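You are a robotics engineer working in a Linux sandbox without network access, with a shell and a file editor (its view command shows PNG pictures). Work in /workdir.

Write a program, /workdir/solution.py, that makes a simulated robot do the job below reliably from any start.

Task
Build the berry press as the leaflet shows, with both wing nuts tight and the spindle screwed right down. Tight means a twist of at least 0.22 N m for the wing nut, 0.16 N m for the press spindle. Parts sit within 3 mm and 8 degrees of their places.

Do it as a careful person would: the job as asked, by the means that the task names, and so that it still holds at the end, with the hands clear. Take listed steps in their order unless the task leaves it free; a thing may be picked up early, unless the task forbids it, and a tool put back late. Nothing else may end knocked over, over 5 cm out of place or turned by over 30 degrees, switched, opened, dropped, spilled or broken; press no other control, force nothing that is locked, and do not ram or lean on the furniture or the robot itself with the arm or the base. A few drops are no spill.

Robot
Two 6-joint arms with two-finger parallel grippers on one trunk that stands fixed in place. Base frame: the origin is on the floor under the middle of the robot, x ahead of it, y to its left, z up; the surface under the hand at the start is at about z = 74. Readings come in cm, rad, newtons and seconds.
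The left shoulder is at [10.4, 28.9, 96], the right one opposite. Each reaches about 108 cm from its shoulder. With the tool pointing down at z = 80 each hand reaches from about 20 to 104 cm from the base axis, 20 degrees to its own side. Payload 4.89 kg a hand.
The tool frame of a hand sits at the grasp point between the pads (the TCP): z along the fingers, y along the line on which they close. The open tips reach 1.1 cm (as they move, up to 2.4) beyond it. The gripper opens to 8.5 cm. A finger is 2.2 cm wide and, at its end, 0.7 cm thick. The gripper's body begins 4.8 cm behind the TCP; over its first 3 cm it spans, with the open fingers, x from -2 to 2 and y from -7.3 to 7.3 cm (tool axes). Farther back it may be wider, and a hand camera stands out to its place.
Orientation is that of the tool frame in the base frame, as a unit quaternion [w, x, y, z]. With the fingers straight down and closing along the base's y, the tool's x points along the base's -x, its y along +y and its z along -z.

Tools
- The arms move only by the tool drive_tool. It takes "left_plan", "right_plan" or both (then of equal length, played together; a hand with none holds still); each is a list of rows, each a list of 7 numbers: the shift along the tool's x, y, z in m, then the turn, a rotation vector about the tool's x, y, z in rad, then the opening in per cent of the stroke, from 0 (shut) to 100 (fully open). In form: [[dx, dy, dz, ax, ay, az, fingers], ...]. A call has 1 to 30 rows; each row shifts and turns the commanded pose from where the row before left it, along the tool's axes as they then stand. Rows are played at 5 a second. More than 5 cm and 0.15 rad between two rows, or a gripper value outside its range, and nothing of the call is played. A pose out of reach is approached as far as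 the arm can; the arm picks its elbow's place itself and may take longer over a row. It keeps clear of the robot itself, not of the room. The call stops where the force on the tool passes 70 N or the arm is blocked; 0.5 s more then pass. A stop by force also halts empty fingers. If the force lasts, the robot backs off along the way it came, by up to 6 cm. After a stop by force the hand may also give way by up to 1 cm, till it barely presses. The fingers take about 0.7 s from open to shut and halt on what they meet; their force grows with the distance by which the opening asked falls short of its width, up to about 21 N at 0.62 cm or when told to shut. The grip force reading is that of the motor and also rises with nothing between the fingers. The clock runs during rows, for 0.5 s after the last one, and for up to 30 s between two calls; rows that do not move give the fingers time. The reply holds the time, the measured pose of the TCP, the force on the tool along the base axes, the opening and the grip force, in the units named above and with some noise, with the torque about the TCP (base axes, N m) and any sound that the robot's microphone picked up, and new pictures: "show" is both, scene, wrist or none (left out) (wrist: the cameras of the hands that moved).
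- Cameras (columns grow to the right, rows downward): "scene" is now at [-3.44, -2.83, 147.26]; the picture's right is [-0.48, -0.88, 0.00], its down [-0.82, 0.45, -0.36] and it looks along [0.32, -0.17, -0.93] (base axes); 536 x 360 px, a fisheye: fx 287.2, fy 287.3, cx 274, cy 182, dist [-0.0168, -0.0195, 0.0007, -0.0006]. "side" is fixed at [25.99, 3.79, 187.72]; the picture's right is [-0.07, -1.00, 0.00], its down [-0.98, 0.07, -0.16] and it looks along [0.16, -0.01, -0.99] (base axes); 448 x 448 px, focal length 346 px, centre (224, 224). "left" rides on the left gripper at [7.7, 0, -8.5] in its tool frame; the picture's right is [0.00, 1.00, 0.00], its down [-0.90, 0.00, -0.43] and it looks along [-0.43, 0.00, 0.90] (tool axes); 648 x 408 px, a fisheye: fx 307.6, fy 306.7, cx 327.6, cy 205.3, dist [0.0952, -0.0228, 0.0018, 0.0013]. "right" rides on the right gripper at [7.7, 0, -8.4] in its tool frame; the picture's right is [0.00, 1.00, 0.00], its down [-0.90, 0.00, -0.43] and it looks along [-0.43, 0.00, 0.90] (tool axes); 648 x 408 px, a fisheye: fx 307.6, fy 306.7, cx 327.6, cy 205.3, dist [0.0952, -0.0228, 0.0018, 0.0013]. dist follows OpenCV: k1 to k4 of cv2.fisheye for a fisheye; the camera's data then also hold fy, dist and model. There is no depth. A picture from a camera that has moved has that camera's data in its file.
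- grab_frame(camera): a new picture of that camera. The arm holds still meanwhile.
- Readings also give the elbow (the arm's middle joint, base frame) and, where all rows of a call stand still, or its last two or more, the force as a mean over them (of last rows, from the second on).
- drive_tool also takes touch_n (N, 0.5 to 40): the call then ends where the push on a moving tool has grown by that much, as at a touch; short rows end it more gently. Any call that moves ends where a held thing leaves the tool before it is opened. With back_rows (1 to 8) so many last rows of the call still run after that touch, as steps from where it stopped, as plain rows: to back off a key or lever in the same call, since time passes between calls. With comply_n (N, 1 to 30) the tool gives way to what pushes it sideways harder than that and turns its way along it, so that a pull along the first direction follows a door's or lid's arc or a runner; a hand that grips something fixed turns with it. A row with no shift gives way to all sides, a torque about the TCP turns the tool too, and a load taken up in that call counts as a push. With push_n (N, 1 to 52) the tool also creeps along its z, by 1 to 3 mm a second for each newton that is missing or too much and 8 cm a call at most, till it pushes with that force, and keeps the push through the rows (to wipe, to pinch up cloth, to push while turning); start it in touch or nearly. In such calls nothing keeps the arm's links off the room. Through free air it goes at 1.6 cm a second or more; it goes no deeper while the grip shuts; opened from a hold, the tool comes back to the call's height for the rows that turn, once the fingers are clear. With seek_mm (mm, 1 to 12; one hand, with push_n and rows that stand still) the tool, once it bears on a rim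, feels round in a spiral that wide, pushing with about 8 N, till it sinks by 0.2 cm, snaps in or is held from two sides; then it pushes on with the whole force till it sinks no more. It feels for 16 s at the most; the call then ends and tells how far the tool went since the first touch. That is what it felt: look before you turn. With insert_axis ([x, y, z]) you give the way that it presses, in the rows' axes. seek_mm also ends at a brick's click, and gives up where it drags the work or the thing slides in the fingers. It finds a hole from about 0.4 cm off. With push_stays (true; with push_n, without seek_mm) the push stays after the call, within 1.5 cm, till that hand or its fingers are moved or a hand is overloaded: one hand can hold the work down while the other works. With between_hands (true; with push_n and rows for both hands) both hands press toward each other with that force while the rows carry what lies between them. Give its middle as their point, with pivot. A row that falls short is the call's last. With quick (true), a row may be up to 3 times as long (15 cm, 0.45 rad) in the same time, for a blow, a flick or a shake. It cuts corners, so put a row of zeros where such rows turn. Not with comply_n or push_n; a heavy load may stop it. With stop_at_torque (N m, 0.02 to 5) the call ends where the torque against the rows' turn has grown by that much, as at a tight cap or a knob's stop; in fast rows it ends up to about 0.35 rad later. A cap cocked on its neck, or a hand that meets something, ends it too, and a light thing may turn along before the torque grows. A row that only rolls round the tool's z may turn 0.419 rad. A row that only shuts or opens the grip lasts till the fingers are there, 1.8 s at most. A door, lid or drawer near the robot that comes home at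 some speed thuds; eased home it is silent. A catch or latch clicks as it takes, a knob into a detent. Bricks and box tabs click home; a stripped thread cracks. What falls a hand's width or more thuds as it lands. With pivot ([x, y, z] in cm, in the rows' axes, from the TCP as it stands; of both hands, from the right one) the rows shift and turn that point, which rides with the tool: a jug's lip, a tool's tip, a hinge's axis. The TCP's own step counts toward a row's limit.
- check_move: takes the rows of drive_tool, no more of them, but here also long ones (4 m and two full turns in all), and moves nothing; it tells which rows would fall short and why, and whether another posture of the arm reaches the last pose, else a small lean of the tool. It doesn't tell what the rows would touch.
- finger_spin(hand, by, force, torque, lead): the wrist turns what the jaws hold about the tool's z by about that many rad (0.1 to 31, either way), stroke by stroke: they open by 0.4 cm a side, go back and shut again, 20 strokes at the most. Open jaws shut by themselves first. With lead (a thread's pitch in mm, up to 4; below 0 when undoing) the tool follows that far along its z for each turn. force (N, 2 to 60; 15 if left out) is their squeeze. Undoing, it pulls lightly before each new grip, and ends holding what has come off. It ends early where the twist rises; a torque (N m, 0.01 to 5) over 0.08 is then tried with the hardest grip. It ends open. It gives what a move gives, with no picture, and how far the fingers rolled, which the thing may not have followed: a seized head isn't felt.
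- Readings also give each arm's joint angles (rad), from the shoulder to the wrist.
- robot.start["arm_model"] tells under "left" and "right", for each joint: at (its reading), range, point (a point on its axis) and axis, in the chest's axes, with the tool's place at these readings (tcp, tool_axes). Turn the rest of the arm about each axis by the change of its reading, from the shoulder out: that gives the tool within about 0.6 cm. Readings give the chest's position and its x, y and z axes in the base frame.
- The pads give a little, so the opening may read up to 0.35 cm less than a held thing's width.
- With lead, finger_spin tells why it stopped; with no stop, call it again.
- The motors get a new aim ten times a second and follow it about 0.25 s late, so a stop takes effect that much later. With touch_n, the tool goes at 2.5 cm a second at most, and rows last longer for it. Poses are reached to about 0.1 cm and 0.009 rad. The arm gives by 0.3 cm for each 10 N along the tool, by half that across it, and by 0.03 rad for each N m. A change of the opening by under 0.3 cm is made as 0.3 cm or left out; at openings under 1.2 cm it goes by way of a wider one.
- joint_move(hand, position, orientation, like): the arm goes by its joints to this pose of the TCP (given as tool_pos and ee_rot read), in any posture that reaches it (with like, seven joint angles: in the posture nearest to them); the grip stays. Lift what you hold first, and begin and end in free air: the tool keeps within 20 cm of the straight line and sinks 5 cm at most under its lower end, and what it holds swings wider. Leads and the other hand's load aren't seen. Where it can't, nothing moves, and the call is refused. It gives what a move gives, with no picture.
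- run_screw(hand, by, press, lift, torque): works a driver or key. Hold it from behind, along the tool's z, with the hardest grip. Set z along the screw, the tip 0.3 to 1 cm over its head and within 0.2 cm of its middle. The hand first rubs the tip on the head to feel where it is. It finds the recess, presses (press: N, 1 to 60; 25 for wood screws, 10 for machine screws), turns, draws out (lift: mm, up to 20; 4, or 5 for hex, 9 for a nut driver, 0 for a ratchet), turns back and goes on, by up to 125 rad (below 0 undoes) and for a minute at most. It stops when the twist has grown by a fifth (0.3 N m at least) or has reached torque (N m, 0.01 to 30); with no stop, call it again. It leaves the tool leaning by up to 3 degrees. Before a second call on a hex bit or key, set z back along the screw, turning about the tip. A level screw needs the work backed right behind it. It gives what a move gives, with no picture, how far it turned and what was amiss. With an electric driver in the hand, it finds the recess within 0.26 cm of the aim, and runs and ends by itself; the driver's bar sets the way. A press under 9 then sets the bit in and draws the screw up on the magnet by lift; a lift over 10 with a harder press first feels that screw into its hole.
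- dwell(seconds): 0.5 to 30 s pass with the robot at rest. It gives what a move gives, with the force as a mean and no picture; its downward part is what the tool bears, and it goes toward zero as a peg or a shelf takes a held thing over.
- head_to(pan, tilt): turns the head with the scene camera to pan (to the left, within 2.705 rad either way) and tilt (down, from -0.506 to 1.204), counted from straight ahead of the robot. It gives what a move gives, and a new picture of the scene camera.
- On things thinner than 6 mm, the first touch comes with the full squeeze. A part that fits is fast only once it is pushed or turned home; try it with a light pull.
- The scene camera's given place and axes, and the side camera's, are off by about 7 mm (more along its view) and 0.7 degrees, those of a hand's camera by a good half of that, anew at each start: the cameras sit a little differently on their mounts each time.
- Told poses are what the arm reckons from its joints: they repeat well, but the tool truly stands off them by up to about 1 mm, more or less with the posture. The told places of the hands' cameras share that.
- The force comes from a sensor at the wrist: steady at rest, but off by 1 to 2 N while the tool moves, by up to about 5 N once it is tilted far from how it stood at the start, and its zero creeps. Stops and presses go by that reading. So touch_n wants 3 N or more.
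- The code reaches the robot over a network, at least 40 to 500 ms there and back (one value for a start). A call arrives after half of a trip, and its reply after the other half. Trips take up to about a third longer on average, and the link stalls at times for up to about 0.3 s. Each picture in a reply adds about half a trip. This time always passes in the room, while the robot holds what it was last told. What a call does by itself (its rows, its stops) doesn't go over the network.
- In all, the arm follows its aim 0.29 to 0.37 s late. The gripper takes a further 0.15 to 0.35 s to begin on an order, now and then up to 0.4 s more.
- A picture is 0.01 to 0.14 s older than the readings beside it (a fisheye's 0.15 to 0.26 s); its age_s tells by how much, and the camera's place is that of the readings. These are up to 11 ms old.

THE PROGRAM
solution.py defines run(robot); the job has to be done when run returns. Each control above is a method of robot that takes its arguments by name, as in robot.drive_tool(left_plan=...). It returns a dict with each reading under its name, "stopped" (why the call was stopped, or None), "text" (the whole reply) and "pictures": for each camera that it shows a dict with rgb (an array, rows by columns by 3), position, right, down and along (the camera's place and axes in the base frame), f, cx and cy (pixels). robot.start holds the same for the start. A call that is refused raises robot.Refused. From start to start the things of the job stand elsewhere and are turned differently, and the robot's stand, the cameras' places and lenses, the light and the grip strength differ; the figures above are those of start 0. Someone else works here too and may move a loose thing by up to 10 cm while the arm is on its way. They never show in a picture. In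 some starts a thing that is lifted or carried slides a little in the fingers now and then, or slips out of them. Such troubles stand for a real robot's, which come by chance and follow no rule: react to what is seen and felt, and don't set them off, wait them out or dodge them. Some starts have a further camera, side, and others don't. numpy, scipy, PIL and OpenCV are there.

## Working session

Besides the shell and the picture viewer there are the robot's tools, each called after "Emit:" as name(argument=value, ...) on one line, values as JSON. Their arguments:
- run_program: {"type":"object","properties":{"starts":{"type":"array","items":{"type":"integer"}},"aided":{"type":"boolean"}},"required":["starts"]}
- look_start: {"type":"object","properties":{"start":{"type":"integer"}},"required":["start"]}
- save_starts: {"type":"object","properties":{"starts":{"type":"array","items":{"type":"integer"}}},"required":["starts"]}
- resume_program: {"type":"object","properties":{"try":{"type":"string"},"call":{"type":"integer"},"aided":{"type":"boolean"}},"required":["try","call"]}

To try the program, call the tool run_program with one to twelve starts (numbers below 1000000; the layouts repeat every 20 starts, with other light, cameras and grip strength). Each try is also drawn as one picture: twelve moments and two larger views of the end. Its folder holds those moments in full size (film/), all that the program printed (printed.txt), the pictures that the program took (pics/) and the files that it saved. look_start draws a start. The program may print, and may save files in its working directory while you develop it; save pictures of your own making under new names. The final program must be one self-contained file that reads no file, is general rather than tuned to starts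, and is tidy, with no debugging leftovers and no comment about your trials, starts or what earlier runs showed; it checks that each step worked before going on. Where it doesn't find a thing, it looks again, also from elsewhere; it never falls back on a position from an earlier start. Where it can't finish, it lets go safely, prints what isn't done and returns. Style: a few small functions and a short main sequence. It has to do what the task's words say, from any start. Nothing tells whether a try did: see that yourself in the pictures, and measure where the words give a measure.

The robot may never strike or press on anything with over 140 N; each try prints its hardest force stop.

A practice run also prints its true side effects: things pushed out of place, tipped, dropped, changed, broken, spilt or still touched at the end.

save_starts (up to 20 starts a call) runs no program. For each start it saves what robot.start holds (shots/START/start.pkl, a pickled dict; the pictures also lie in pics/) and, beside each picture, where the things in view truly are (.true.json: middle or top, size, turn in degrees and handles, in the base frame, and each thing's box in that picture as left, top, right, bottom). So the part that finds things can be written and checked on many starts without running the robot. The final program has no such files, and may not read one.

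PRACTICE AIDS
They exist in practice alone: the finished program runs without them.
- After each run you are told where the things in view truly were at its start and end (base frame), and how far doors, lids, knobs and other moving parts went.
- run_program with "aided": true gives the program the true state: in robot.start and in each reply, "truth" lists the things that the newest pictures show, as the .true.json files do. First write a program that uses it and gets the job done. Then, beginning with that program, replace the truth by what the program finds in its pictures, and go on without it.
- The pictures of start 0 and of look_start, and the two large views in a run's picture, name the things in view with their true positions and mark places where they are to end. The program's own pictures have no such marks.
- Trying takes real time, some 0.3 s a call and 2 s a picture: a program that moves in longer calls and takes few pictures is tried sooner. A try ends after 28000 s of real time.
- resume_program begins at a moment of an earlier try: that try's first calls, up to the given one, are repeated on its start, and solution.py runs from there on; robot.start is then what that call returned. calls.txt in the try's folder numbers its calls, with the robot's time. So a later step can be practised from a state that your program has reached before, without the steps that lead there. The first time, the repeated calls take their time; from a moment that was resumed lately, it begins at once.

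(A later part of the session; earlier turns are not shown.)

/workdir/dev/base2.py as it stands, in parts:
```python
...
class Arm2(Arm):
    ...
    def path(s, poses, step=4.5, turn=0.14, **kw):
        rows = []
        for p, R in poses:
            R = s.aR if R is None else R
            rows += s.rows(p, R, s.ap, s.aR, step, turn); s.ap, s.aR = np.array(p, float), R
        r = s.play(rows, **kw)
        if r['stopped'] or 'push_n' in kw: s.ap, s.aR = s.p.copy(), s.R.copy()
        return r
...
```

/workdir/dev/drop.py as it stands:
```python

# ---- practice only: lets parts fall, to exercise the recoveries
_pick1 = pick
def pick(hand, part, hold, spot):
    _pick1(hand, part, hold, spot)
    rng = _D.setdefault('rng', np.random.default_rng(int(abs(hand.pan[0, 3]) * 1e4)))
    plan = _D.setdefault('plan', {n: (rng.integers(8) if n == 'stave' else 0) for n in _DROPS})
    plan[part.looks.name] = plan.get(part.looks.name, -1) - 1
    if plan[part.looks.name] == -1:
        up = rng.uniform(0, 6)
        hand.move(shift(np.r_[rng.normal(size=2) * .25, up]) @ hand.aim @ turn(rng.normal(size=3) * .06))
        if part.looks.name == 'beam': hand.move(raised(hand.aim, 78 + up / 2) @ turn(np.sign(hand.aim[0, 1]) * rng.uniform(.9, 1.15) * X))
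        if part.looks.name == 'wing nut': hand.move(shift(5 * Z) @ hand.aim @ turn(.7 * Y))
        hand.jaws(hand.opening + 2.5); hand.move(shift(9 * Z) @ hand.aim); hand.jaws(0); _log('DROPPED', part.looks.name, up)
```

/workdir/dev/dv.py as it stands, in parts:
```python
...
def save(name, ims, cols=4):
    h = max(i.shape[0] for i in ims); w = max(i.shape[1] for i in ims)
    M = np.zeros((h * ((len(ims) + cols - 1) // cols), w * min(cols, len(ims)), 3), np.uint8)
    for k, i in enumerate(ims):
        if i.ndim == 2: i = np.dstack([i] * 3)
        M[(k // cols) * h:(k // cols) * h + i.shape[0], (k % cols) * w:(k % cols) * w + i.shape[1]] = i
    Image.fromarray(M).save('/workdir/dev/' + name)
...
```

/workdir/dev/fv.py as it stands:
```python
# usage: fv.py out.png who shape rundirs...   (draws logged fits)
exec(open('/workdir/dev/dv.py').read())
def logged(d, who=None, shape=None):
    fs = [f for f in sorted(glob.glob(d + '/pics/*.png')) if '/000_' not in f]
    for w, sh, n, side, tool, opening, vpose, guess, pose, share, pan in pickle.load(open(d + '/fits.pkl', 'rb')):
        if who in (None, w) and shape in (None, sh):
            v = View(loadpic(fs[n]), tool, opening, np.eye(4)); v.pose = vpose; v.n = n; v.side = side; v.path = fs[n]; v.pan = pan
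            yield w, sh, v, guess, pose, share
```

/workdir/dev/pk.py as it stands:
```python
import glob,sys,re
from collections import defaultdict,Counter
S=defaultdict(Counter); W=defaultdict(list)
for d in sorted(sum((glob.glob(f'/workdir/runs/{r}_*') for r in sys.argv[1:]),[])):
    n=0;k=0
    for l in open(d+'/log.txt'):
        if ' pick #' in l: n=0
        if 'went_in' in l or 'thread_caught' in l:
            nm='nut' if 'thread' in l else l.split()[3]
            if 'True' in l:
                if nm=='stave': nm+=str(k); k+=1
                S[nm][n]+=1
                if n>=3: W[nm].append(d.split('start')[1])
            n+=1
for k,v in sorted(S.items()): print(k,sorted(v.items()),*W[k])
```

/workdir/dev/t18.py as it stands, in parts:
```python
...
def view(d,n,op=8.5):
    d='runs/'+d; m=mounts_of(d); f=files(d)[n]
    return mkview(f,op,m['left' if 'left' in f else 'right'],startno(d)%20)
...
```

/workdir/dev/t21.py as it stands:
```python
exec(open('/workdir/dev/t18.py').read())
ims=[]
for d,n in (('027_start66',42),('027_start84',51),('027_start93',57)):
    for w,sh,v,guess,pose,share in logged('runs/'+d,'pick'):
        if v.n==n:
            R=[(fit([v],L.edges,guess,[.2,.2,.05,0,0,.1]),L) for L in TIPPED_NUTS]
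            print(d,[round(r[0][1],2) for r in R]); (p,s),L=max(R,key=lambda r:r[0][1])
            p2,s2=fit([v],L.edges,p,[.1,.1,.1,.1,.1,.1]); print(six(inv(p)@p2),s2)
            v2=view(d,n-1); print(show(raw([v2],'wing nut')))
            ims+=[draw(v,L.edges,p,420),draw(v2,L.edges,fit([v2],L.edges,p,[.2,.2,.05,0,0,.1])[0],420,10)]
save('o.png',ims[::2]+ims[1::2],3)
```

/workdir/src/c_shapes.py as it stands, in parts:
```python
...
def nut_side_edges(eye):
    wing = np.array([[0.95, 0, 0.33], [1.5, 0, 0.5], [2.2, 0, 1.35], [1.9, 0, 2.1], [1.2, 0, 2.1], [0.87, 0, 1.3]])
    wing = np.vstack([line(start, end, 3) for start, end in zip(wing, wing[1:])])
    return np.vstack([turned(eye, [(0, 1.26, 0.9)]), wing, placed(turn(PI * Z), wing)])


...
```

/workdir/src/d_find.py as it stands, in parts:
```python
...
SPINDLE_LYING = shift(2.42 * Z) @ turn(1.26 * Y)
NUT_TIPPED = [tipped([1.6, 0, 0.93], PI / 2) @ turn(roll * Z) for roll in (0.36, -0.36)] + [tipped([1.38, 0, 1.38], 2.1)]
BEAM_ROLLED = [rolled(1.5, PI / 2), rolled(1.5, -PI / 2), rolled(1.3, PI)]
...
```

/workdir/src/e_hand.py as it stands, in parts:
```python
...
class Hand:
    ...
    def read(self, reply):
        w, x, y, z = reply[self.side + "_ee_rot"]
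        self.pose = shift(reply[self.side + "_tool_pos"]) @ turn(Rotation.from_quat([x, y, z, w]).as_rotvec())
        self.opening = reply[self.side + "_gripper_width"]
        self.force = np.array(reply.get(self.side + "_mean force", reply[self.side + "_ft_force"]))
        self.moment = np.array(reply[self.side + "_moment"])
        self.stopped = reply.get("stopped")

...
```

View /workdir/dev/o.png

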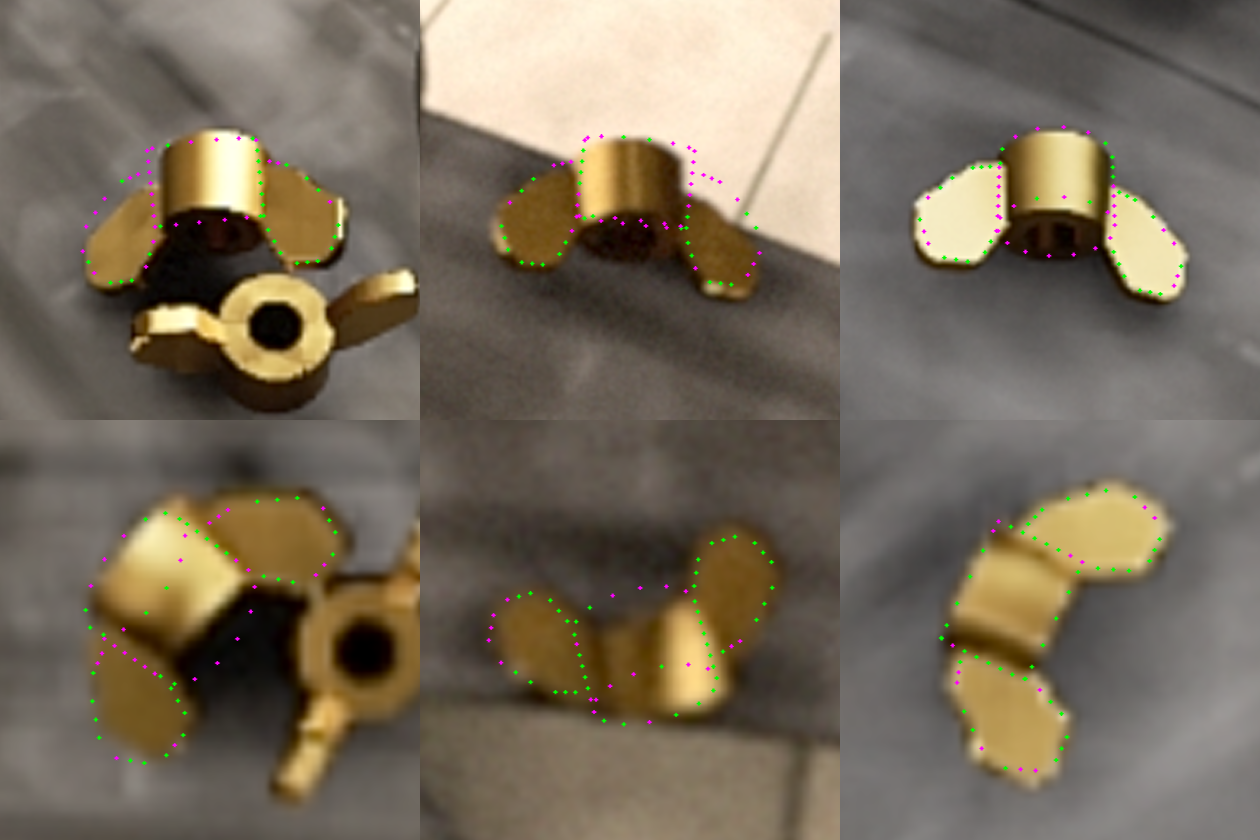

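```bash
cd /workdir && sed -i 's/turned(eye, \[(0, 1.26, 0.9)\])/turned(eye, [(0, 1.26, 0.85)])/' src/c_shapes.py && sed -i 's/for roll in (0.36, -0.36)\] + \[tipped(\[1.38, 0, 1.38\], 2.1)\]/for roll in (0.32, -0.32)]\nNUT_TIPPED += [tipped([1.38, 0, 1.38], 2.1)]/; s/\[1.6, 0, 0.93\]/[1.6, 0, 0.9]/' src/d_find.py && python dev/t21.py | grep start; (cat src/*.py dev/dbg.py dev/drop.py; echo "_DROPS = ['stave']; del STEPS[2:]") > solution.py
```

```text
027_start66 [np.float64(0.6), np.float64(0.43), np.float64(0.43)]
027_start84 [np.float64(0.29), np.float64(0.6), np.float64(0.48)]
027_start93 [np.float64(0.32), np.float64(0.68), np.float64(0.46)]
```

Emit:
run_program(starts=[80,81,82,87,88,89])

```text
start 80: the program ran to its end; ended at 870 s after 385 calls; force stops 0; side effects: none; picture: runs/028_start80/film.png
truly, at the start (base frame, cm): press pan middle [45.4, -1.0, 81.6], turned -84.0 degrees; pressing plate middle [28.0, 23.0, 76.8], turned -179.0 degrees; oak stave middle [45.5, 38.2, 78.6], turned -75.0 degrees; oak stave middle [46.8, 33.4, 78.6], turned -75.0 degrees; oak stave middle [48.1, 28.6, 78.6], turned -75.0 degrees; oak stave middle [49.4, 23.7, 78.6], turned -75.0 degrees; oak stave middle [50.5, 39.6, 78.6], turned -75.0 degrees; oak stave middle [51.8, 34.7, 78.6], turned -75.0 degrees; oak stave middle [53.1, 29.9, 78.6], turned -75.0 degrees; oak stave middle [54.4, 25.1, 78.6], turned -75.0 degrees; steel hoop middle [54.2, -29.4, 74.9], turned -101.0 degrees; press beam middle [23.7, -1.0, 75.1], turned 112.0 degrees; wing nut middle [25.6, -22.4, 75.1], turned -66.0 degrees; wing nut middle [33.9, -30.0, 75.1], turned -133.0 degrees; press spindle middle [27.4, -44.9, 75.6], turned -175.0 degrees; press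 leaflet middle [73.0, 6.0, 87.3], turned -94.0 degrees
truly, at the end (base frame, cm): press pan middle [45.4, -1.0, 81.6], turned -84.0 degrees; pressing plate middle [28.0, 23.0, 76.8], turned -179.0 degrees; oak stave middle [50.0, 3.2, 79.4], turned 141.0 degrees; oak stave middle [42.7, 2.4, 79.4], turned 51.0 degrees; oak stave middle [47.2, -6.0, 79.4], turned 6.0 degrees; oak stave middle [46.2, 4.4, 79.4], turned 6.0 degrees; oak stave middle [51.9, -0.3, 79.4], turned -84.0 degrees; oak stave middle [50.8, -4.1, 79.4], turned 51.0 degrees; oak stave middle [43.4, -4.9, 79.4], turned -39.0 degrees; oak stave middle [41.5, -1.3, 79.4], turned -84.0 degrees; steel hoop middle [54.2, -29.4, 74.9], turned -101.0 degrees; press beam middle [23.7, -1.0, 75.1], turned 112.0 degrees; wing nut middle [25.6, -22.4, 75.1], turned -66.0 degrees; wing nut middle [33.9, -30.0, 75.1], turned -133.0 degrees; press spindle middle [27.4, -44.9, 75.6], turned -175.0 degrees; spindle block middle [42.0, -36.0, 76.8], turned -90.0 degrees
Trying again: the stave slipped out.
Trying again: the stave is no longer where it was.
Trying again: the fingers missed the stave.
Trying again: the fingers missed the stave.
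Trying again: the stave is no longer where it was.
Trying again: the stave is no longer where it was.
Trying again: the fingers missed the stave.
Trying again: the fingers missed the stave.
Trying again: the stave is no longer where it was.
Trying again: the left hand was stopped or lost its load on the way.
Trying again: the stave is no longer where it was.
Trying again: the fingers missed the stave.
Trying again: the fingers missed the stave.
Trying again: the stave is no longer where it was.
Trying again: the stave is no longer where it was.
Trying again: the fingers missed the stave.
Trying again: the fingers missed the stave.
Trying again: the fingers missed the stave.
The press is built.

start 81: the program ran to its end; ended at 731 s after 371 calls; force stops 0; side effects: none; picture: runs/028_start81/film.png
truly, at the start (base frame, cm): press pan middle [46.8, -7.6, 81.6], turned -84.0 degrees; pressing plate middle [35.7, 27.2, 76.8], turned -123.0 degrees; oak stave middle [48.6, 26.2, 78.6], turned -70.0 degrees; oak stave middle [50.3, 21.5, 78.6], turned -70.0 degrees; oak stave middle [52.0, 16.8, 78.6], turned -70.0 degrees; oak stave middle [53.7, 12.1, 78.6], turned -70.0 degrees; oak stave middle [53.5, 28.0, 78.6], turned -70.0 degrees; oak stave middle [55.2, 23.3, 78.6], turned -70.0 degrees; oak stave middle [56.9, 18.6, 78.6], turned -70.0 degrees; oak stave middle [58.6, 13.9, 78.6], turned -70.0 degrees; steel hoop middle [46.6, -31.9, 74.9], turned 117.0 degrees; press beam middle [25.7, 3.3, 75.1], turned 76.0 degrees; wing nut middle [33.1, -32.5, 75.1], turned -66.0 degrees; wing nut middle [28.4, -35.6, 75.1], turned -98.0 degrees; press spindle middle [46.4, -50.2, 75.6], turned 2.0 degrees; press leaflet middle [75.3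, -3.7, 87.3], turned -90.0 degrees
truly, at the end (base frame, cm): press pan middle [46.8, -7.6, 81.6], turned -84.0 degrees; pressing plate middle [35.7, 27.2, 76.8], turned -123.0 degrees; oak stave middle [44.0, -4.1, 79.4], turned 51.0 degrees; oak stave middle [48.6, -12.6, 79.4], turned 6.0 degrees; oak stave middle [47.6, -2.2, 79.4], turned 6.0 degrees; oak stave middle [51.4, -3.3, 79.4], turned 141.0 degrees; oak stave middle [53.2, -6.9, 79.4], turned -84.0 degrees; oak stave middle [52.1, -10.7, 79.4], turned 51.0 degrees; oak stave middle [44.8, -11.5, 79.4], turned -39.0 degrees; oak stave middle [42.9, -7.9, 79.4], turned -84.0 degrees; steel hoop middle [46.6, -31.9, 74.9], turned 117.0 degrees; press beam middle [25.7, 3.3, 75.1], turned 76.0 degrees; wing nut middle [33.1, -32.5, 75.1], turned -66.0 degrees; wing nut middle [28.4, -35.6, 75.1], turned -98.0 degrees; press spindle middle [46.4, -50.2, 75.6], turned 2.0 degrees; spindle block middle [45.1, -45.8, 76.8], turned -59.0 degrees
Trying again: the stave slipped out.
Trying again: the stave is no longer where it was.
Trying again: the fingers missed the stave.
Trying again: the fingers missed the stave.
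Trying again: the stave is no longer where it was.
Trying again: the stave is no longer where it was.
Trying again: the fingers missed the stave.
Trying again: the fingers missed the stave.
Trying again: the stave is no longer where it was.
The press is built.

start 82: the program ran to its end; ended at 1442 s after 659 calls; force stops 0; side effects: none; picture: runs/028_start82/film.png
truly, at the start (base frame, cm): press pan middle [45.7, -1.3, 81.6], turned -94.0 degrees; pressing plate middle [29.1, 24.3, 76.8], turned -70.0 degrees; oak stave middle [42.3, 33.8, 78.6], turned -98.0 degrees; oak stave middle [41.6, 28.8, 78.6], turned -98.0 degrees; oak stave middle [40.9, 23.9, 78.6], turned -98.0 degrees; oak stave middle [40.2, 18.9, 78.6], turned -98.0 degrees; oak stave middle [47.5, 33.0, 78.6], turned -98.0 degrees; oak stave middle [46.8, 28.1, 78.6], turned -98.0 degrees; oak stave middle [46.0, 23.1, 78.6], turned -98.0 degrees; oak stave middle [45.3, 18.2, 78.6], turned -98.0 degrees; steel hoop middle [45.8, -27.9, 74.9], turned -97.0 degrees; press beam middle [25.5, -1.5, 75.1], turned -106.0 degrees; wing nut middle [27.9, -23.5, 75.1], turned -62.0 degrees; wing nut middle [23.5, -34.4, 75.1], turned -59.0 degrees; press spindle middle [54.5, -46.5, 75.6], turned -134.0 degrees; press leaflet middle [75.0, -17.3, 87.3], turned -93.0 degrees
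truly, at the end (base frame, cm): press pan middle [45.7, -1.3, 81.6], turned -94.0 degrees; pressing plate middle [29.1, 24.3, 76.8], turned -70.0 degrees; oak stave middle [41.8, -1.1, 79.4], turned 86.0 degrees; oak stave middle [43.5, 2.5, 79.4], turned -139.0 degrees; oak stave middle [46.6, -6.6, 79.4], turned 176.0 degrees; oak stave middle [47.3, 3.8, 79.4], turned -4.0 degrees; oak stave middle [52.2, -1.7, 79.4], turned 86.0 degrees; oak stave middle [50.4, -5.3, 79.4], turned -139.0 degrees; oak stave middle [49.0, 14.7, 74.4], turned 153.0 degrees; oak stave middle [43.1, -4.8, 79.4], turned -48.0 degrees; steel hoop middle [45.8, -27.9, 74.9], turned -97.0 degrees; press beam middle [25.5, -1.5, 75.1], turned -106.0 degrees; wing nut middle [27.9, -23.5, 75.1], turned -62.0 degrees; wing nut middle [23.5, -34.4, 75.1], turned -59.0 degrees; press spindle middle [54.5, -46.5, 75.6], turned -134.0 degrees; spindle block middle [42.0, -41.0, 76.8], turned -90.0 degrees
stave.
Trying again: the stave is no longer where it was.
Trying again: the stave is no longer where it was.
Trying again: the fingers missed the stave.
Trying again: the fingers missed the stave.
Trying again: the stave is no longer where it was.
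Trying again: the fingers missed the stave.
Trying again: the fingers missed the stave.
Trying again: the fingers missed the stave.
Trying again: the stave is no longer where it was.
Trying again: the fingers missed the stave.
Trying again: the fingers missed the stave.
Trying again: the fingers missed the stave.
Trying again: the stave is no longer where it was.
Trying again: the stave is no longer where it was.
Trying again: the fingers missed the stave.
Trying again: the fingers missed the stave.
Trying again: the stave is no longer where it was.
Trying again: the fingers missed the stave.
Trying again: the fingers missed the stave.
Trying again: the fingers missed the stave.
Trying again: the fingers missed the stave.
Trying again: the fingers missed the stave.
Trying again: the fingers missed the stave.
Trying again: the fingers missed the stave.
Trying again: the fingers missed the stave.
Trying again: the fingers missed the stave.
Trying again: the fingers missed the stave.
Trying again: the fingers missed the stave.
Trying again: the fingers missed the stave.
Trying again: the fingers missed the stave.
Trying again: the fingers missed the stave.
Trying again: the fingers missed the stave.
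Trying again: the stave is no longer where it was.
Trying again: the fingers missed the stave.
Trying again: the fingers missed the stave.
Trying again: the fingers missed the stave.
Trying again: the stave is no longer where it was.
Trying again: the fingers missed the stave.
Trying again: the fingers missed the stave.
Trying again: the fingers missed the stave.
Trying again: the fingers missed the stave.
Trying again: the fingers missed the stave.
Trying again: the fingers missed the stave.
Trying again: the fingers missed the stave.
Trying again: the stave is no longer where it was.
Trying again: the fingers missed the stave.
Trying again: the fingers missed the stave.
Trying again: the fingers missed the stave.
Trying again: the fingers missed the stave.
Trying again: the stave is no longer where it was.
Trying again: the fingers missed the stave.
Trying again: the fingers missed the stave.
Trying again: the stave is no longer where it was.
Stopped at 'staves': there is no rack to be seen and taken. Not done: staves

start 87: the program ran to its end; ended at 1382 s after 647 calls; force stops 0; side effects: none; picture: runs/028_start87/film.png
truly, at the start (base frame, cm): press pan middle [53.1, -7.9, 81.6], turned -104.0 degrees; pressing plate middle [34.9, 18.0, 76.8], turned 167.0 degrees; oak stave middle [52.6, 30.3, 78.6], turned -87.0 degrees; oak stave middle [52.9, 25.3, 78.6], turned -87.0 degrees; oak stave middle [53.2, 20.3, 78.6], turned -87.0 degrees; oak stave middle [53.5, 15.3, 78.6], turned -87.0 degrees; oak stave middle [57.8, 30.6, 78.6], turned -87.0 degrees; oak stave middle [58.1, 25.6, 78.6], turned -87.0 degrees; oak stave middle [58.4, 20.6, 78.6], turned -87.0 degrees; oak stave middle [58.7, 15.6, 78.6], turned -87.0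 degrees; steel hoop middle [49.8, -33.0, 74.9], turned 25.0 degrees; press beam middle [31.8, -12.2, 75.1], turned -110.0 degrees; wing nut middle [33.5, -27.6, 75.1], turned -13.0 degrees; wing nut middle [32.1, -40.8, 75.1], turned 78.0 degrees; press spindle middle [34.5, -49.0, 75.6], turned -176.0 degrees; stave rack middle [55.7, 23.0, 75.2], turned -87.0 degrees
truly, at the end (base frame, cm): press pan middle [53.1, -7.9, 81.6], turned -104.0 degrees; pressing plate middle [34.9, 18.0, 76.8], turned 167.0 degrees; oak stave middle [49.3, -7.0, 79.4], turned -104.0 degrees; oak stave middle [51.7, -3.8, 79.4], turned 31.0 degrees; oak stave middle [53.0, -13.2, 79.4], turned -14.0 degrees; oak stave middle [55.6, -3.2, 79.4], turned -14.0 degrees; oak stave middle [59.4, -9.5, 79.4], turned -104.0 degrees; oak stave middle [56.9, -12.7, 79.4], turned 31.0 degrees; oak stave middle [49.8, -10.9, 79.4], turned -59.0 degrees; oak stave middle [56.4, 7.8, 74.4], turned 19.0 degrees; steel hoop middle [49.8, -33.0, 74.9], turned 25.0 degrees; press beam middle [31.8, -12.2, 75.1], turned -110.0 degrees; wing nut middle [33.5, -27.6, 75.1], turned -13.0 degrees; wing nut middle [32.1, -40.8, 75.1], turned 78.0 degrees; press spindle middle [34.5, -49.0, 75.6], turned -176.0 degrees; spindle block middle [47.0, -46.0, 76.8], turned -90.0 degrees
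 again: the fingers missed the stave.
Trying again: the fingers missed the stave.
Trying again: the fingers missed the stave.
Trying again: the stave is no longer where it was.
Trying again: the fingers missed the stave.
Trying again: the fingers missed the stave.
Trying again: the fingers missed the stave.
Trying again: the stave is no longer where it was.
Trying again: the fingers missed the stave.
Trying again: the fingers missed the stave.
Trying again: the fingers missed the stave.
Trying again: the stave is no longer where it was.
Trying again: the stave is no longer where it was.
Trying again: the fingers missed the stave.
Trying again: the fingers missed the stave.
Trying again: the stave is no longer where it was.
Trying again: the fingers missed the stave.
Trying again: the fingers missed the stave.
Trying again: the fingers missed the stave.
Trying again: the fingers missed the stave.
Trying again: there is no room to grip the stave.
Trying again: the stave is no longer where it was.
Trying again: the fingers missed the stave.
Trying again: the fingers missed the stave.
Trying again: the stave is no longer where it was.
Trying again: the fingers missed the stave.
Trying again: the fingers missed the stave.
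Trying again: the fingers missed the stave.
Trying again: the stave is no longer where it was.
Trying again: the fingers missed the stave.
Trying again: the fingers missed the stave.
Trying again: the fingers missed the stave.
Trying again: the stave is no longer where it was.
Trying again: the fingers missed the stave.
Trying again: the fingers missed the stave.
Trying again: the fingers missed the stave.
Trying again: the fingers missed the stave.
Trying again: the stave is no longer where it was.
Trying again: the fingers missed the stave.
Trying again: the fingers missed the stave.
Trying again: the stave is no longer where it was.
Trying again: the stave is no longer where it was.
Trying again: the fingers missed the stave.
Trying again: the fingers missed the stave.
Trying again: the stave is no longer where it was.
Trying again: the fingers missed the stave.
Trying again: the fingers missed the stave.
Trying again: the fingers missed the stave.
Trying again: the fingers missed the stave.
Trying again: the fingers missed the stave.
Trying again: the fingers missed the stave.
Trying again: the fingers missed the stave.
Trying again: the fingers missed the stave.
Stopped at 'staves': there is no rack to be seen and taken. Not done: staves

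start 88: the program ran to its end; ended at 850 s after 480 calls; force stops 0; side effects: none; picture: runs/028_start88/film.png
truly, at the start (base frame, cm): press pan middle [42.5, -7.2, 81.6], turned -95.0 degrees; pressing plate middle [38.7, 14.9, 76.8], turned 89.0 degrees; oak stave middle [53.4, 30.6, 78.6], turned -112.0 degrees; oak stave middle [51.6, 26.0, 78.6], turned -112.0 degrees; oak stave middle [49.7, 21.3, 78.6], turned -112.0 degrees; oak stave middle [47.8, 16.7, 78.6], turned -112.0 degrees; oak stave middle [58.3, 28.6, 78.6], turned -112.0 degrees; oak stave middle [56.4, 24.0, 78.6], turned -112.0 degrees; oak stave middle [54.5, 19.4, 78.6], turned -112.0 degrees; oak stave middle [52.6, 14.7, 78.6], turned -112.0 degrees; steel hoop middle [49.5, -32.6, 74.9], turned 84.0 degrees; press beam middle [26.8, -7.9, 75.1], turned -99.0 degrees; wing nut middle [34.7, -33.2, 75.1], turned -169.0 degrees; wing nut middle [24.3, -32.5, 75.1], turned 13.0 degrees; press spindle middle [35.7, -52.0, 75.6], turned -171.0 degrees; press leaflet middle [71.4, -16.7, 87.3], turned -87.0 degrees
truly, at the end (base frame, cm): press pan middle [42.5, -7.2, 81.6], turned -95.0 degrees; pressing plate middle [38.7, 14.9, 76.8], turned 89.0 degrees; oak stave middle [38.5, -6.8, 79.4], turned 85.0 degrees; oak stave middle [40.4, -3.3, 79.4], turned -141.0 degrees; oak stave middle [43.3, -12.5, 79.4], turned 175.0 degrees; oak stave middle [44.2, -2.2, 79.4], turned -5.0 degrees; oak stave middle [62.8, 33.3, 74.4], turned 151.0 degrees; oak stave middle [51.2, 13.3, 74.4], turned -29.0 degrees; oak stave middle [47.1, -11.4, 79.4], turned -140.0 degrees; oak stave middle [39.7, -10.6, 79.4], turned 130.0 degrees; steel hoop middle [49.5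, -32.6, 74.9], turned 84.0 degrees; press beam middle [26.8, -7.9, 75.1], turned -99.0 degrees; wing nut middle [34.7, -33.2, 75.1], turned -169.0 degrees; wing nut middle [24.3, -32.5, 75.1], turned 13.0 degrees; press spindle middle [35.7, -52.0, 75.6], turned -171.0 degrees; spindle block middle [42.0, -46.0, 76.8], turned -90.0 degrees
Trying again: the stave slipped out.
Trying again: the stave doesn't go in.
Trying again: the stave doesn't go in.
Stopped at 'staves': the left hand was stopped or lost its load on the way. Not done: staves

start 89: the program ran to its end; ended at 622 s after 329 calls; force stops 0; side effects: none; picture: runs/028_start89/film.png
truly, at the start (base frame, cm): press pan middle [50.3, -9.7, 81.6], turned 72.0 degrees; pressing plate middle [35.1, 21.4, 76.8], turned -143.0 degrees; oak stave middle [51.0, 22.3, 78.6], turned -58.0 degrees; oak stave middle [53.6, 18.0, 78.6], turned -58.0 degrees; oak stave middle [56.2, 13.8, 78.6], turned -58.0 degrees; oak stave middle [58.9, 9.5, 78.6], turned -58.0 degrees; oak stave middle [55.4, 25.0, 78.6], turned -58.0 degrees; oak stave middle [58.1, 20.8, 78.6], turned -58.0 degrees; oak stave middle [60.7, 16.5, 78.6], turned -58.0 degrees; oak stave middle [63.3, 12.2, 78.6], turned -58.0 degrees; steel hoop middle [47.7, -33.6, 74.9], turned 84.0 degrees; press beam middle [31.7, 1.5, 75.1], turned 96.0 degrees; wing nut middle [36.8, -28.4, 75.1], turned -59.0 degrees; wing nut middle [28.3, -27.3, 75.1], turned -52.0 degrees; press spindle middle [56.3, -54.1, 75.6], turned -108.0 degrees; stave rack middle [57.1, 17.3, 75.2], turned -58.0 degrees
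truly, at the end (base frame, cm): press pan middle [50.3, -9.7, 81.6], turned 72.0 degrees; pressing plate middle [35.1, 21.4, 76.8], turned -143.0 degrees; oak stave middle [53.7, -6.9, 79.4], turned -63.0 degrees; oak stave middle [46.7, -4.6, 79.4], turned 26.0 degrees; oak stave middle [47.4, -14.2, 79.4], turned -18.0 degrees; oak stave middle [50.7, -4.3, 79.4], turned -18.0 degrees; oak stave middle [54.0, -10.9, 79.4], turned -108.0 degrees; oak stave middle [51.4, -14.0, 79.4], turned 27.0 degrees; oak stave middle [44.4, -11.6, 79.4], turned -63.0 degrees; oak stave middle [44.1, -7.6, 79.4], turned -108.0 degrees; steel hoop middle [47.7, -33.6, 74.9], turned 84.0 degrees; press beam middle [31.7, 1.5, 75.1], turned 96.0 degrees; wing nut middle [36.8, -28.4, 75.1], turned -59.0 degrees; wing nut middle [28.3, -27.3, 75.1], turned -52.0 degrees; press spindle middle [56.3, -54.1, 75.6], turned -108.0 degrees; spindle block middle [55.5, -47.8, 76.8], turned -67.0 degrees
Trying again: the stave slipped out.
Trying again: the stave is no longer where it was.
Trying again: the fingers missed the stave.
Trying again: the fingers missed the stave.
Trying again: the stave is no longer where it was.
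Trying again: the stave is no longer where it was.
Trying again: the fingers missed the stave.
Trying again: the fingers missed the stave.
Trying again: the stave is no longer where it was.
The press is built.
```

```bash
cd /workdir && python - <<'E'
import glob,re
F=[];E=[]
for d in glob.glob('runs/028_*')+glob.glob('runs/024_*'):
    s=None
    for l in open(d+'/log.txt'):
        if 'fit pick stave_top' in l: s=float(re.search(r'\] (\d\.\d\d) ',l)[1])
        elif s is not None and 'pick' in l: (E if 'FAILED' in l else F).append(s); s=None
print(sorted(F)[:15],len(F)); print(sorted(E)[-15:],len(E))
E
for s in 82 87; do grep -E 'sightings #[0-9]+ stave|no room' runs/028_start$s/log.txt | cut -c1-140 | head -12; done; sed -n '/DROPPED/,$p' runs/028_start88/log.txt | grep -v "fit insert" | cut -c1-150 | head -40; python dev/pk.py 028
```

```text
[0.31, 0.47, 0.47, 0.5, 0.5, 0.5, 0.5, 0.5, 0.5, 0.5, 0.5, 0.53, 0.56, 0.56, 0.56] 147
[0.5, 0.5, 0.5, 0.5, 0.5, 0.5, 0.5, 0.5, 0.5, 0.53, 0.53, 0.53, 0.53, 0.56, 0.62] 144
 422.3 sightings #213 stave v67 [[15.0, 23.1, -8.6, 73.1]]
 543.2 sightings #261 stave v77 []
 563.7 sightings #271 stave v81 [[15.0, 23.2, -8.8, 73.4], [15.0, 25.4, -1.2, 73.7], [15.0, 27.6, 5.5, 73.9]]
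 696.0 sightings #327 stave v91 []
 716.7 sightings #337 stave v95 [[15.0, 23.3, -9.0, 73.2], [15.0, 27.7, 5.4, 74.1], [15.0, 25.8, 0.2, 72.7]]
 839.0 sightings #391 stave v105 []
 859.9 sightings #401 stave v109 [[15.0, 23.2, -8.6, 73.1]]
 999.6 sightings #462 stave v119 []
1020.2 sightings #472 stave v123 [[15.0, 23.1, -8.9, 73.3], [15.0, 24.8, -3.4, 74.6]]
1139.2 sightings #526 stave v133 []
1159.8 sightings #536 stave v137 [[15.0, 23.1, -8.9, 73.0], [15.0, 24.6, -3.9, 75.1]]
1290.8 sightings #594 stave v147 []
 425.1 sightings #219 stave v69 [[15.0, 56.4, 7.8, 109.2], [15.0, 34.4, -3.9, 70.1], [15.0, 28.8, -19.6, 72.0], [15.0, 30.6, -14.7, 71.4]]
 542.0 sightings #269 stave v79 []
 557.1 sightings #278 stave v83 [[15.0, 56.5, 7.8, 109.5], [15.0, 34.6, -4.1, 70.5], [15.0, 28.5, -19.5, 70.8]]
 689.6 sightings #333 stave v93 []
 704.9 sightings #342 stave v97 [[15.0, 56.5, 7.8, 109.3], [15.0, 29.2, -19.8, 70.3], [15.0, 30.4, -16.4, 70.9]]
 821.6 sightings #395 stave v107 [[15.0, 56.5, 7.8, 109.4]]
 821.6 choose_grasp FAILED there is no room to grip the stave #395
 836.4 sightings #404 stave v111 [[15.0, 56.4, 7.8, 109.3], [15.0, 28.9, -19.6, 69.9], [15.0, 34.4, -3.9, 70.5], [15.0, 32.8, -8.6, 70.2]]
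 955.1 sightings #455 stave v121 []
 970.5 sightings #464 stave v125 [[15.0, 56.4, 7.8, 109.0], [15.0, 34.4, -4.2, 70.3]]
1099.2 sightings #520 stave v135 []
1114.0 sightings #529 stave v139 [[15.0, 56.4, 7.8, 109.2], [15.0, 34.5, -4.1, 70.5], [15.0, 29.0, -19.8, 70.8]]
 376.7 DROPPED stave 4.817805583453072
 384.1 look_at_held FAILED the stave slipped out #186
 384.1 insert FAILED the stave slipped out #186
 390.7   fit pick stave_top_edges v59 [-0.01 -0.15 -0.    0.    0.    0.12] 0.31 [58.45 28.58 74.07] 
 397.2 pick #192 ('stave', 'left', 0.79, 0.0)
 404.9 look_at_held #197 stave [ 0.  0.  0. -0.  0. -0.]
 408.6 went_in #199 stave False [-0.11  0.23  4.39  0.2   0.55 -0.1 ] F [-0.6  1.5  2. ]
 412.5 look_at_held #203 stave [ 0.15  0.18  0.8   0.29 -5.34 -0.19]
 416.1 went_in #205 stave False [-0.07  0.21  5.05 -0.04 -0.6  -0.04] F [-1.8  3.4  5.5]
 419.8 look_at_held #209 stave [-0.03  0.01 -0.4   0.28  4.37 -0.02]
 423.2 went_in #211 stave False [-0.08  0.03  3.89  0.22 -0.12  0.2 ] F [-0.5  3.   3.2]
 426.9 look_at_held #215 stave [-0.06  0.19 -0.35  0.68 -1.04 -0.21]
 430.4 went_in #217 stave False [-0.08  0.2   4.03  0.11  0.2  -0.16] F [-0.7  2.5  5.3]
 434.1 look_at_held #221 stave [-0.06 -0.08 -0.29 -0.52  1.57  0.06]
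 437.6 went_in #223 stave False [-0.14  0.01  4.05 -0.15  0.1   0.28] F [-0.4  0.9  4.2]
 441.3 look_at_held #227 stave [-0.1   0.2  -0.25  0.64  1.11 -0.21]
 445.0 went_in #229 stave False [0.04 0.18 4.17 0.43 0.02 0.02] F [-0.7  3.8  4.8]
 448.7 look_at_held #233 stave [-0.07 -0.09 -0.22 -0.58  2.62  0.08]
 452.5 went_in #235 stave False [-0.06  0.67  4.32  0.85 -0.91  0.55] F [0.1 0.6 2.7]
 456.3 look_at_held #239 stave [ 0.  0.  0. -0.  0. -0.]
 460.1 went_in #241 stave False [-0.03  0.21  4.7   0.59 -0.89  0.22] F [0.7 0.7 2.9]
 463.8 look_at_held #245 stave [ 0.  0.  0. -0.  0. -0.]
 467.5 went_in #247 stave False [ 0.15  0.6   4.14  0.97 -0.47  0.06] F [1.2 1.8 2.5]
 471.2 look_at_held #251 stave [ 0.  0.  0. -0.  0. -0.]
 474.9 went_in #253 stave False [-0.21  0.49  4.03  0.83 -0.8   0.3 ] F [1.4 1.  2.6]
 478.6 look_at_held #257 stave [ 0.   -0.06  0.3  -1.7   2.65  0.07]
 482.6 went_in #259 stave False [ 0.12  0.37  4.45  0.95 -0.9   0.38] F [1.  0.8 1.8]
 486.3 look_at_held #263 stave [ 0.  0.  0. -0.  0. -0.]
 490.1 went_in #265 stave False [ 0.1   0.64  4.14  0.56 -0.24  0.06] F [1.1 0.9 3.4]
 493.8 look_at_held #269 stave [ 0.  0.  0. -0.  0. -0.]
 497.5 went_in #271 stave False [-0.4   0.31  4.05  1.2  -0.21 -0.1 ] F [0.9 1.  3.9]
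 501.2 look_at_held #275 stave [ 0.  0.  0. -0.  0. -0.]
 505.0 went_in #277 stave False [ 0.37  0.38  4.59  0.69 -1.29 -0.19] F [-1.4  2.6  3.9]
 508.7 look_at_held #281 stave [-0.06 -0.    0.24 -1.63  4.48  0.03]
 512.5 went_in #283 stave False [-0.14  0.72  4.2   1.19 -0.6  -0.05] F [-0.3  0.5  3.2]
 516.2 look_at_held #287 stave [ 0.  0.  0. -0.  0. -0.]
 520.0 went_in #289 stave False [ 0.03 -0.07  4.44  0.57 -0.57  0.06] F [-0.8  2.7  4.6]
 523.7 look_at_held #293 stave [ 0.  0.  0. -0.  0. -0.]
 527.5 went_in #295 stave False [ 0.28  0.37  4.56 -0.01 -0.19 -0.03] F [-1.3  2.5  5.3]
 531.3 look_at_held #299 stave [ 0.  0.  0. -0.  0. -0.]
stave0 [(0, 5), (1, 1)]
stave1 [(0, 6)]
stave2 [(0, 6)]
stave3 [(0, 6)]
stave4 [(0, 6)]
stave5 [(0, 6)]
stave6 [(0, 4), (1, 1), (18, 1)] 88
stave7 [(0, 1), (2, 2), (10, 1)] 81
stave8 [(0, 3), (18, 1)] 88
```

View /workdir/runs/028_start88/film.png

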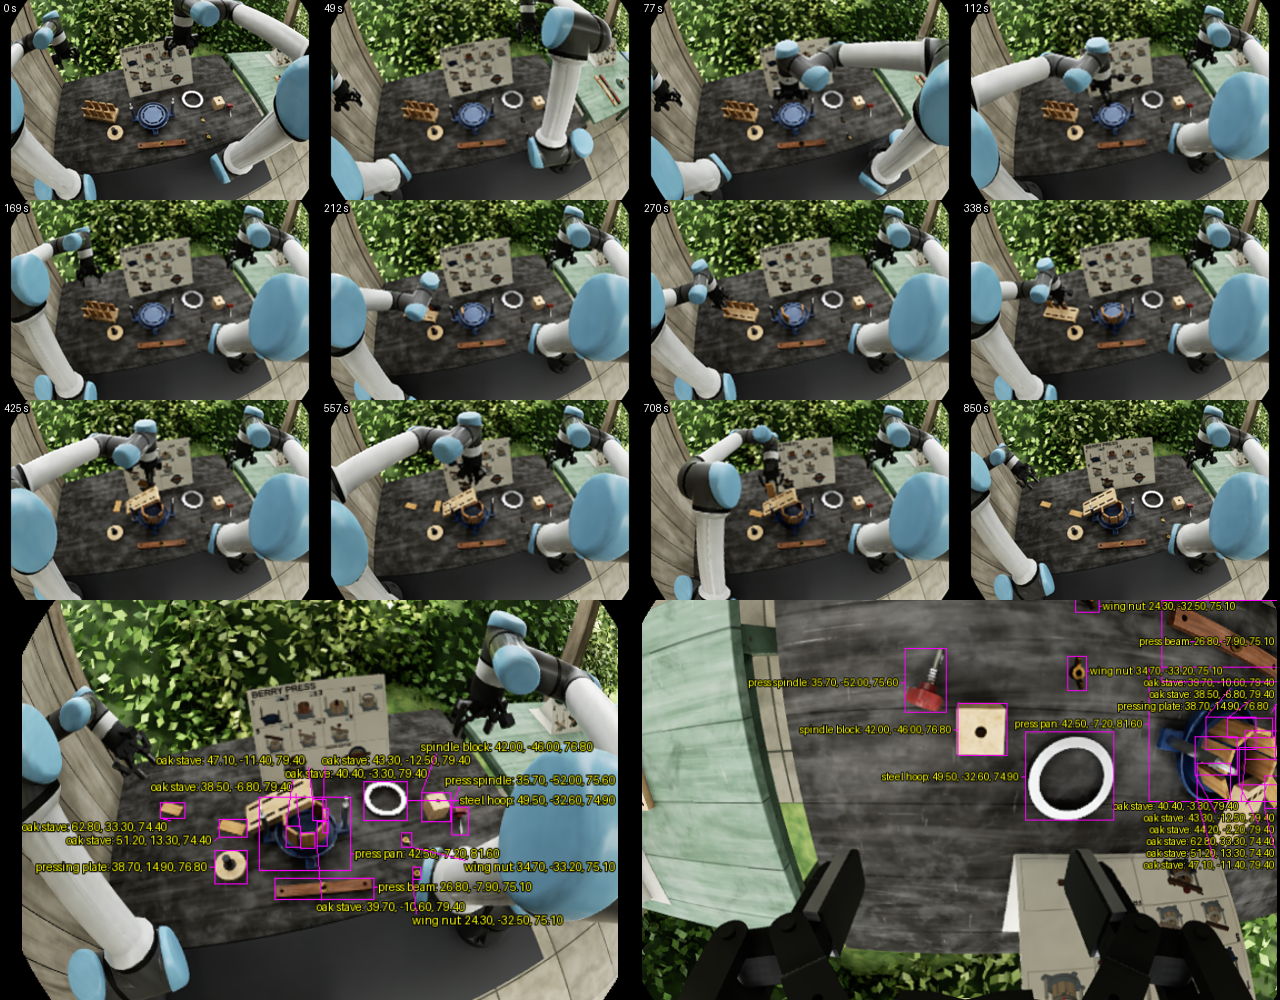

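```bash
cd /workdir && sed -n '186,197p' runs/028_start88/calls.txt | cut -c1-200; python - <<'E'
exec(open('/workdir/dev/t18.py').read())
save('o.png',[view('028_start88',n).rgb for n in (56,59,60,61)],2)
E
```

```text
186 384.3 s grab_frame
187 384.7 s check_move
188 390.7 s drive_tool
189 391.0 s grab_frame
190 393.8 s drive_tool
191 395.5 s drive_tool
192 397.2 s drive_tool
193 397.4 s check_move
194 403.3 s drive_tool
195 403.5 s grab_frame
196 404.9 s drive_tool
197 405.1 s grab_frame
```

View /workdir/dev/o.png

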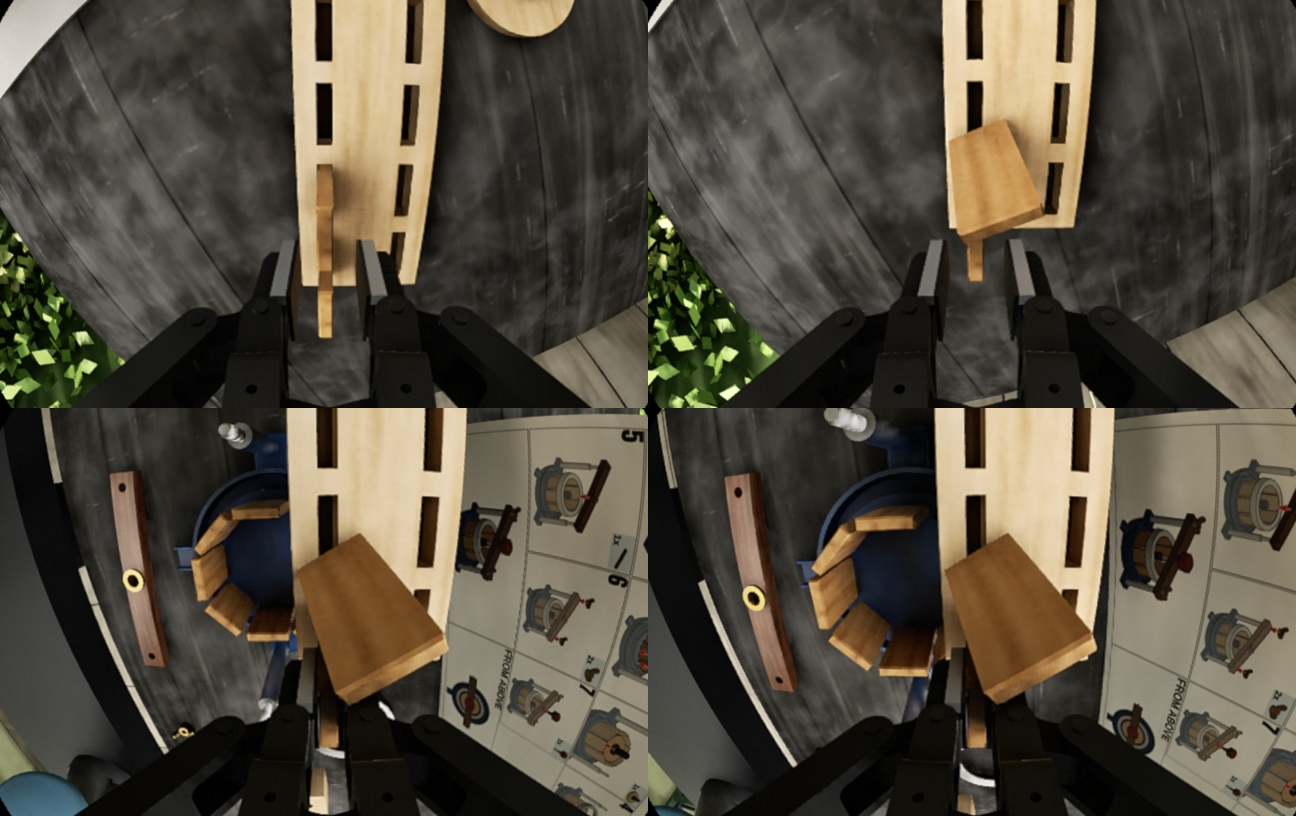

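```bash
cd /workdir && ls runs | cut -c1-3 | uniq -c | tr '\n' ' '; python - <<'E'
import glob,re,os,numpy as np
for d in sorted(glob.glob('/workdir/runs/*')):
    if not os.path.exists(d+'/log.txt'): continue
    out=[];first=False;n=0;nm='?'
    for l in open(d+'/log.txt'):
        if ' pick #' in l: first=True; n+=1; t0=float(l.split()[0])
        if ('look_at_held #' if d[14:17]>='025' else 'fit insert') in l and first:
            v=np.array(re.search(r'\[(.*?)\]',l)[1].split(),float); first=False
            if v[2]<-.33: out.append('%d%s%.1f'%(n,nm,v[2]))
        if 'fit pick' in l: nm=l.split()[3][:2]
        if 'left the tool' in l: out.append(str(n)+nm+'OUT'+re.search(r'row (\d+)',l)[1])
    if out: print(d[14:],n,*out)
E
```

```text
      1 002       1 003       1 004       1 005       1 006       1 007       1 008       1 009       1 010       1 011       1 012      10 013       1 014      12 015      10 016      10 017       9 018      10 019       1 020       1 021       8 022       1 023      12 024       6 025       6 026       5 027       6 028 016_start13 15 12nuOUT2 12nuOUT2 12nuOUT1 12nuOUT2 12nuOUT1 13nuOUT2 13nuOUT2 13nuOUT1 13nuOUT2 13nuOUT2
016_start5 10 7<l-0.5 9hoOUT4
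017_start0 11 3st-0.5 6st-0.4 10hoOUT4 10hoOUT4
017_start1 14 12nuOUT2 14nuOUT2
017_start2 10 10hoOUT19 10hoOUT19 10hoOUT19
017_start3 8 5stOUT4
017_start5 15 8st-0.4
017_start6 8 5st-0.5
017_start7 15 1st-0.3 11be-0.7
017_start8 7 6st-0.5
017_start9 13 12nuOUT1 12nuOUT2 12nuOUT2 12nuOUT1 12nuOUT2 12nuOUT1 12nuOUT1
018_start11 7 1st-0.6
018_start12 8 1st-0.5 3st-0.6 7st-0.5
019_start50 14 12nuOUT2 12nuOUT2 12nuOUT1
019_start51 15 9st-0.4 14nuOUT2
019_start52 15 5stOUT4 14nuOUT1
019_start53 13 12nu-0.7 12nuOUT2
019_start54 15 13nuOUT2 14nuOUT1
019_start55 14 7st-0.4 12nuOUT2 12nuOUT1 12nuOUT1 12nuOUT2 12nuOUT1 13nuOUT2 13nuOUT1 13nuOUT2 13nuOUT1 13nuOUT2 13nuOUT1 13nuOUT1
019_start56 14 7st-0.5
019_start57 15 13nuOUT2
019_start59 14 12nuOUT2 12nuOUT1 12nuOUT2 12nuOUT2 12nuOUT2 12nuOUT1 12nuOUT2
022_start60 19 16nuOUT2 16nuOUT2 16nuOUT2 16nuOUT1 16nuOUT1 16nuOUT1 16nuOUT2 16nuOUT1 18<lOUT2 19<l-0.5
022_start61 18 16nuOUT2 18nuOUT2 18nuOUT2 18nuOUT1 18nuOUT1 18nuOUT2 18nuOUT1 18nuOUT2 18nuOUT1 18nuOUT2 18nuOUT1 18nuOUT1 18nuOUT2 18nuOUT1 18nuOUT2 18nuOUT1 18nuOUT1
022_start62 17 3st-0.4 5st-0.4 7st-0.7 8st-0.5 17nuOUT1 17nuOUT2 17nuOUT1 17nuOUT2 17nuOUT2 17nuOUT1 17nuOUT2 17nuOUT1 17nuOUT2 17nuOUT1 17nuOUT1
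022_start63 17 5st-0.6
022_start66 17 2st-0.5 3st-0.7 10plOUT6 17nuOUT2 17nuOUT1 17nuOUT2 17nuOUT1 17nuOUT2 17nuOUT1 17nuOUT2 17nuOUT1 17nuOUT2
022_start68 13 6st-0.6
022_start69 14 3st-0.6 11hoOUT4
022_start73 16 16nuOUT2 16nuOUT1 16nuOUT2 16nuOUT2
024_start81 14 4st-0.4
024_start83 14 2st-0.4
024_start86 14 2st-0.5 4st-0.5 7st-0.9
024_start87 11 2st-0.5 10hoOUT5
024_start88 8 4stOUT20
024_start93 14 13<lOUT4
025_start81 13 1beOUT5 6nu-0.6 7nuOUT5 8<l-0.4 11<lOUT15 13<l-0.4
025_start93 6 0beOUT4 2be-0.3
026_start60 7 5beOUT5 7<lOUT14
026_start85 5 1beOUT4
027_start66 6 4<lOUT6
027_start93 7 2beOUT3
028_start87 8 1st-0.5 7st-0.6
028_start88 10 4st-0.6
028_start89 10 6st-0.4 8st-0.5
```

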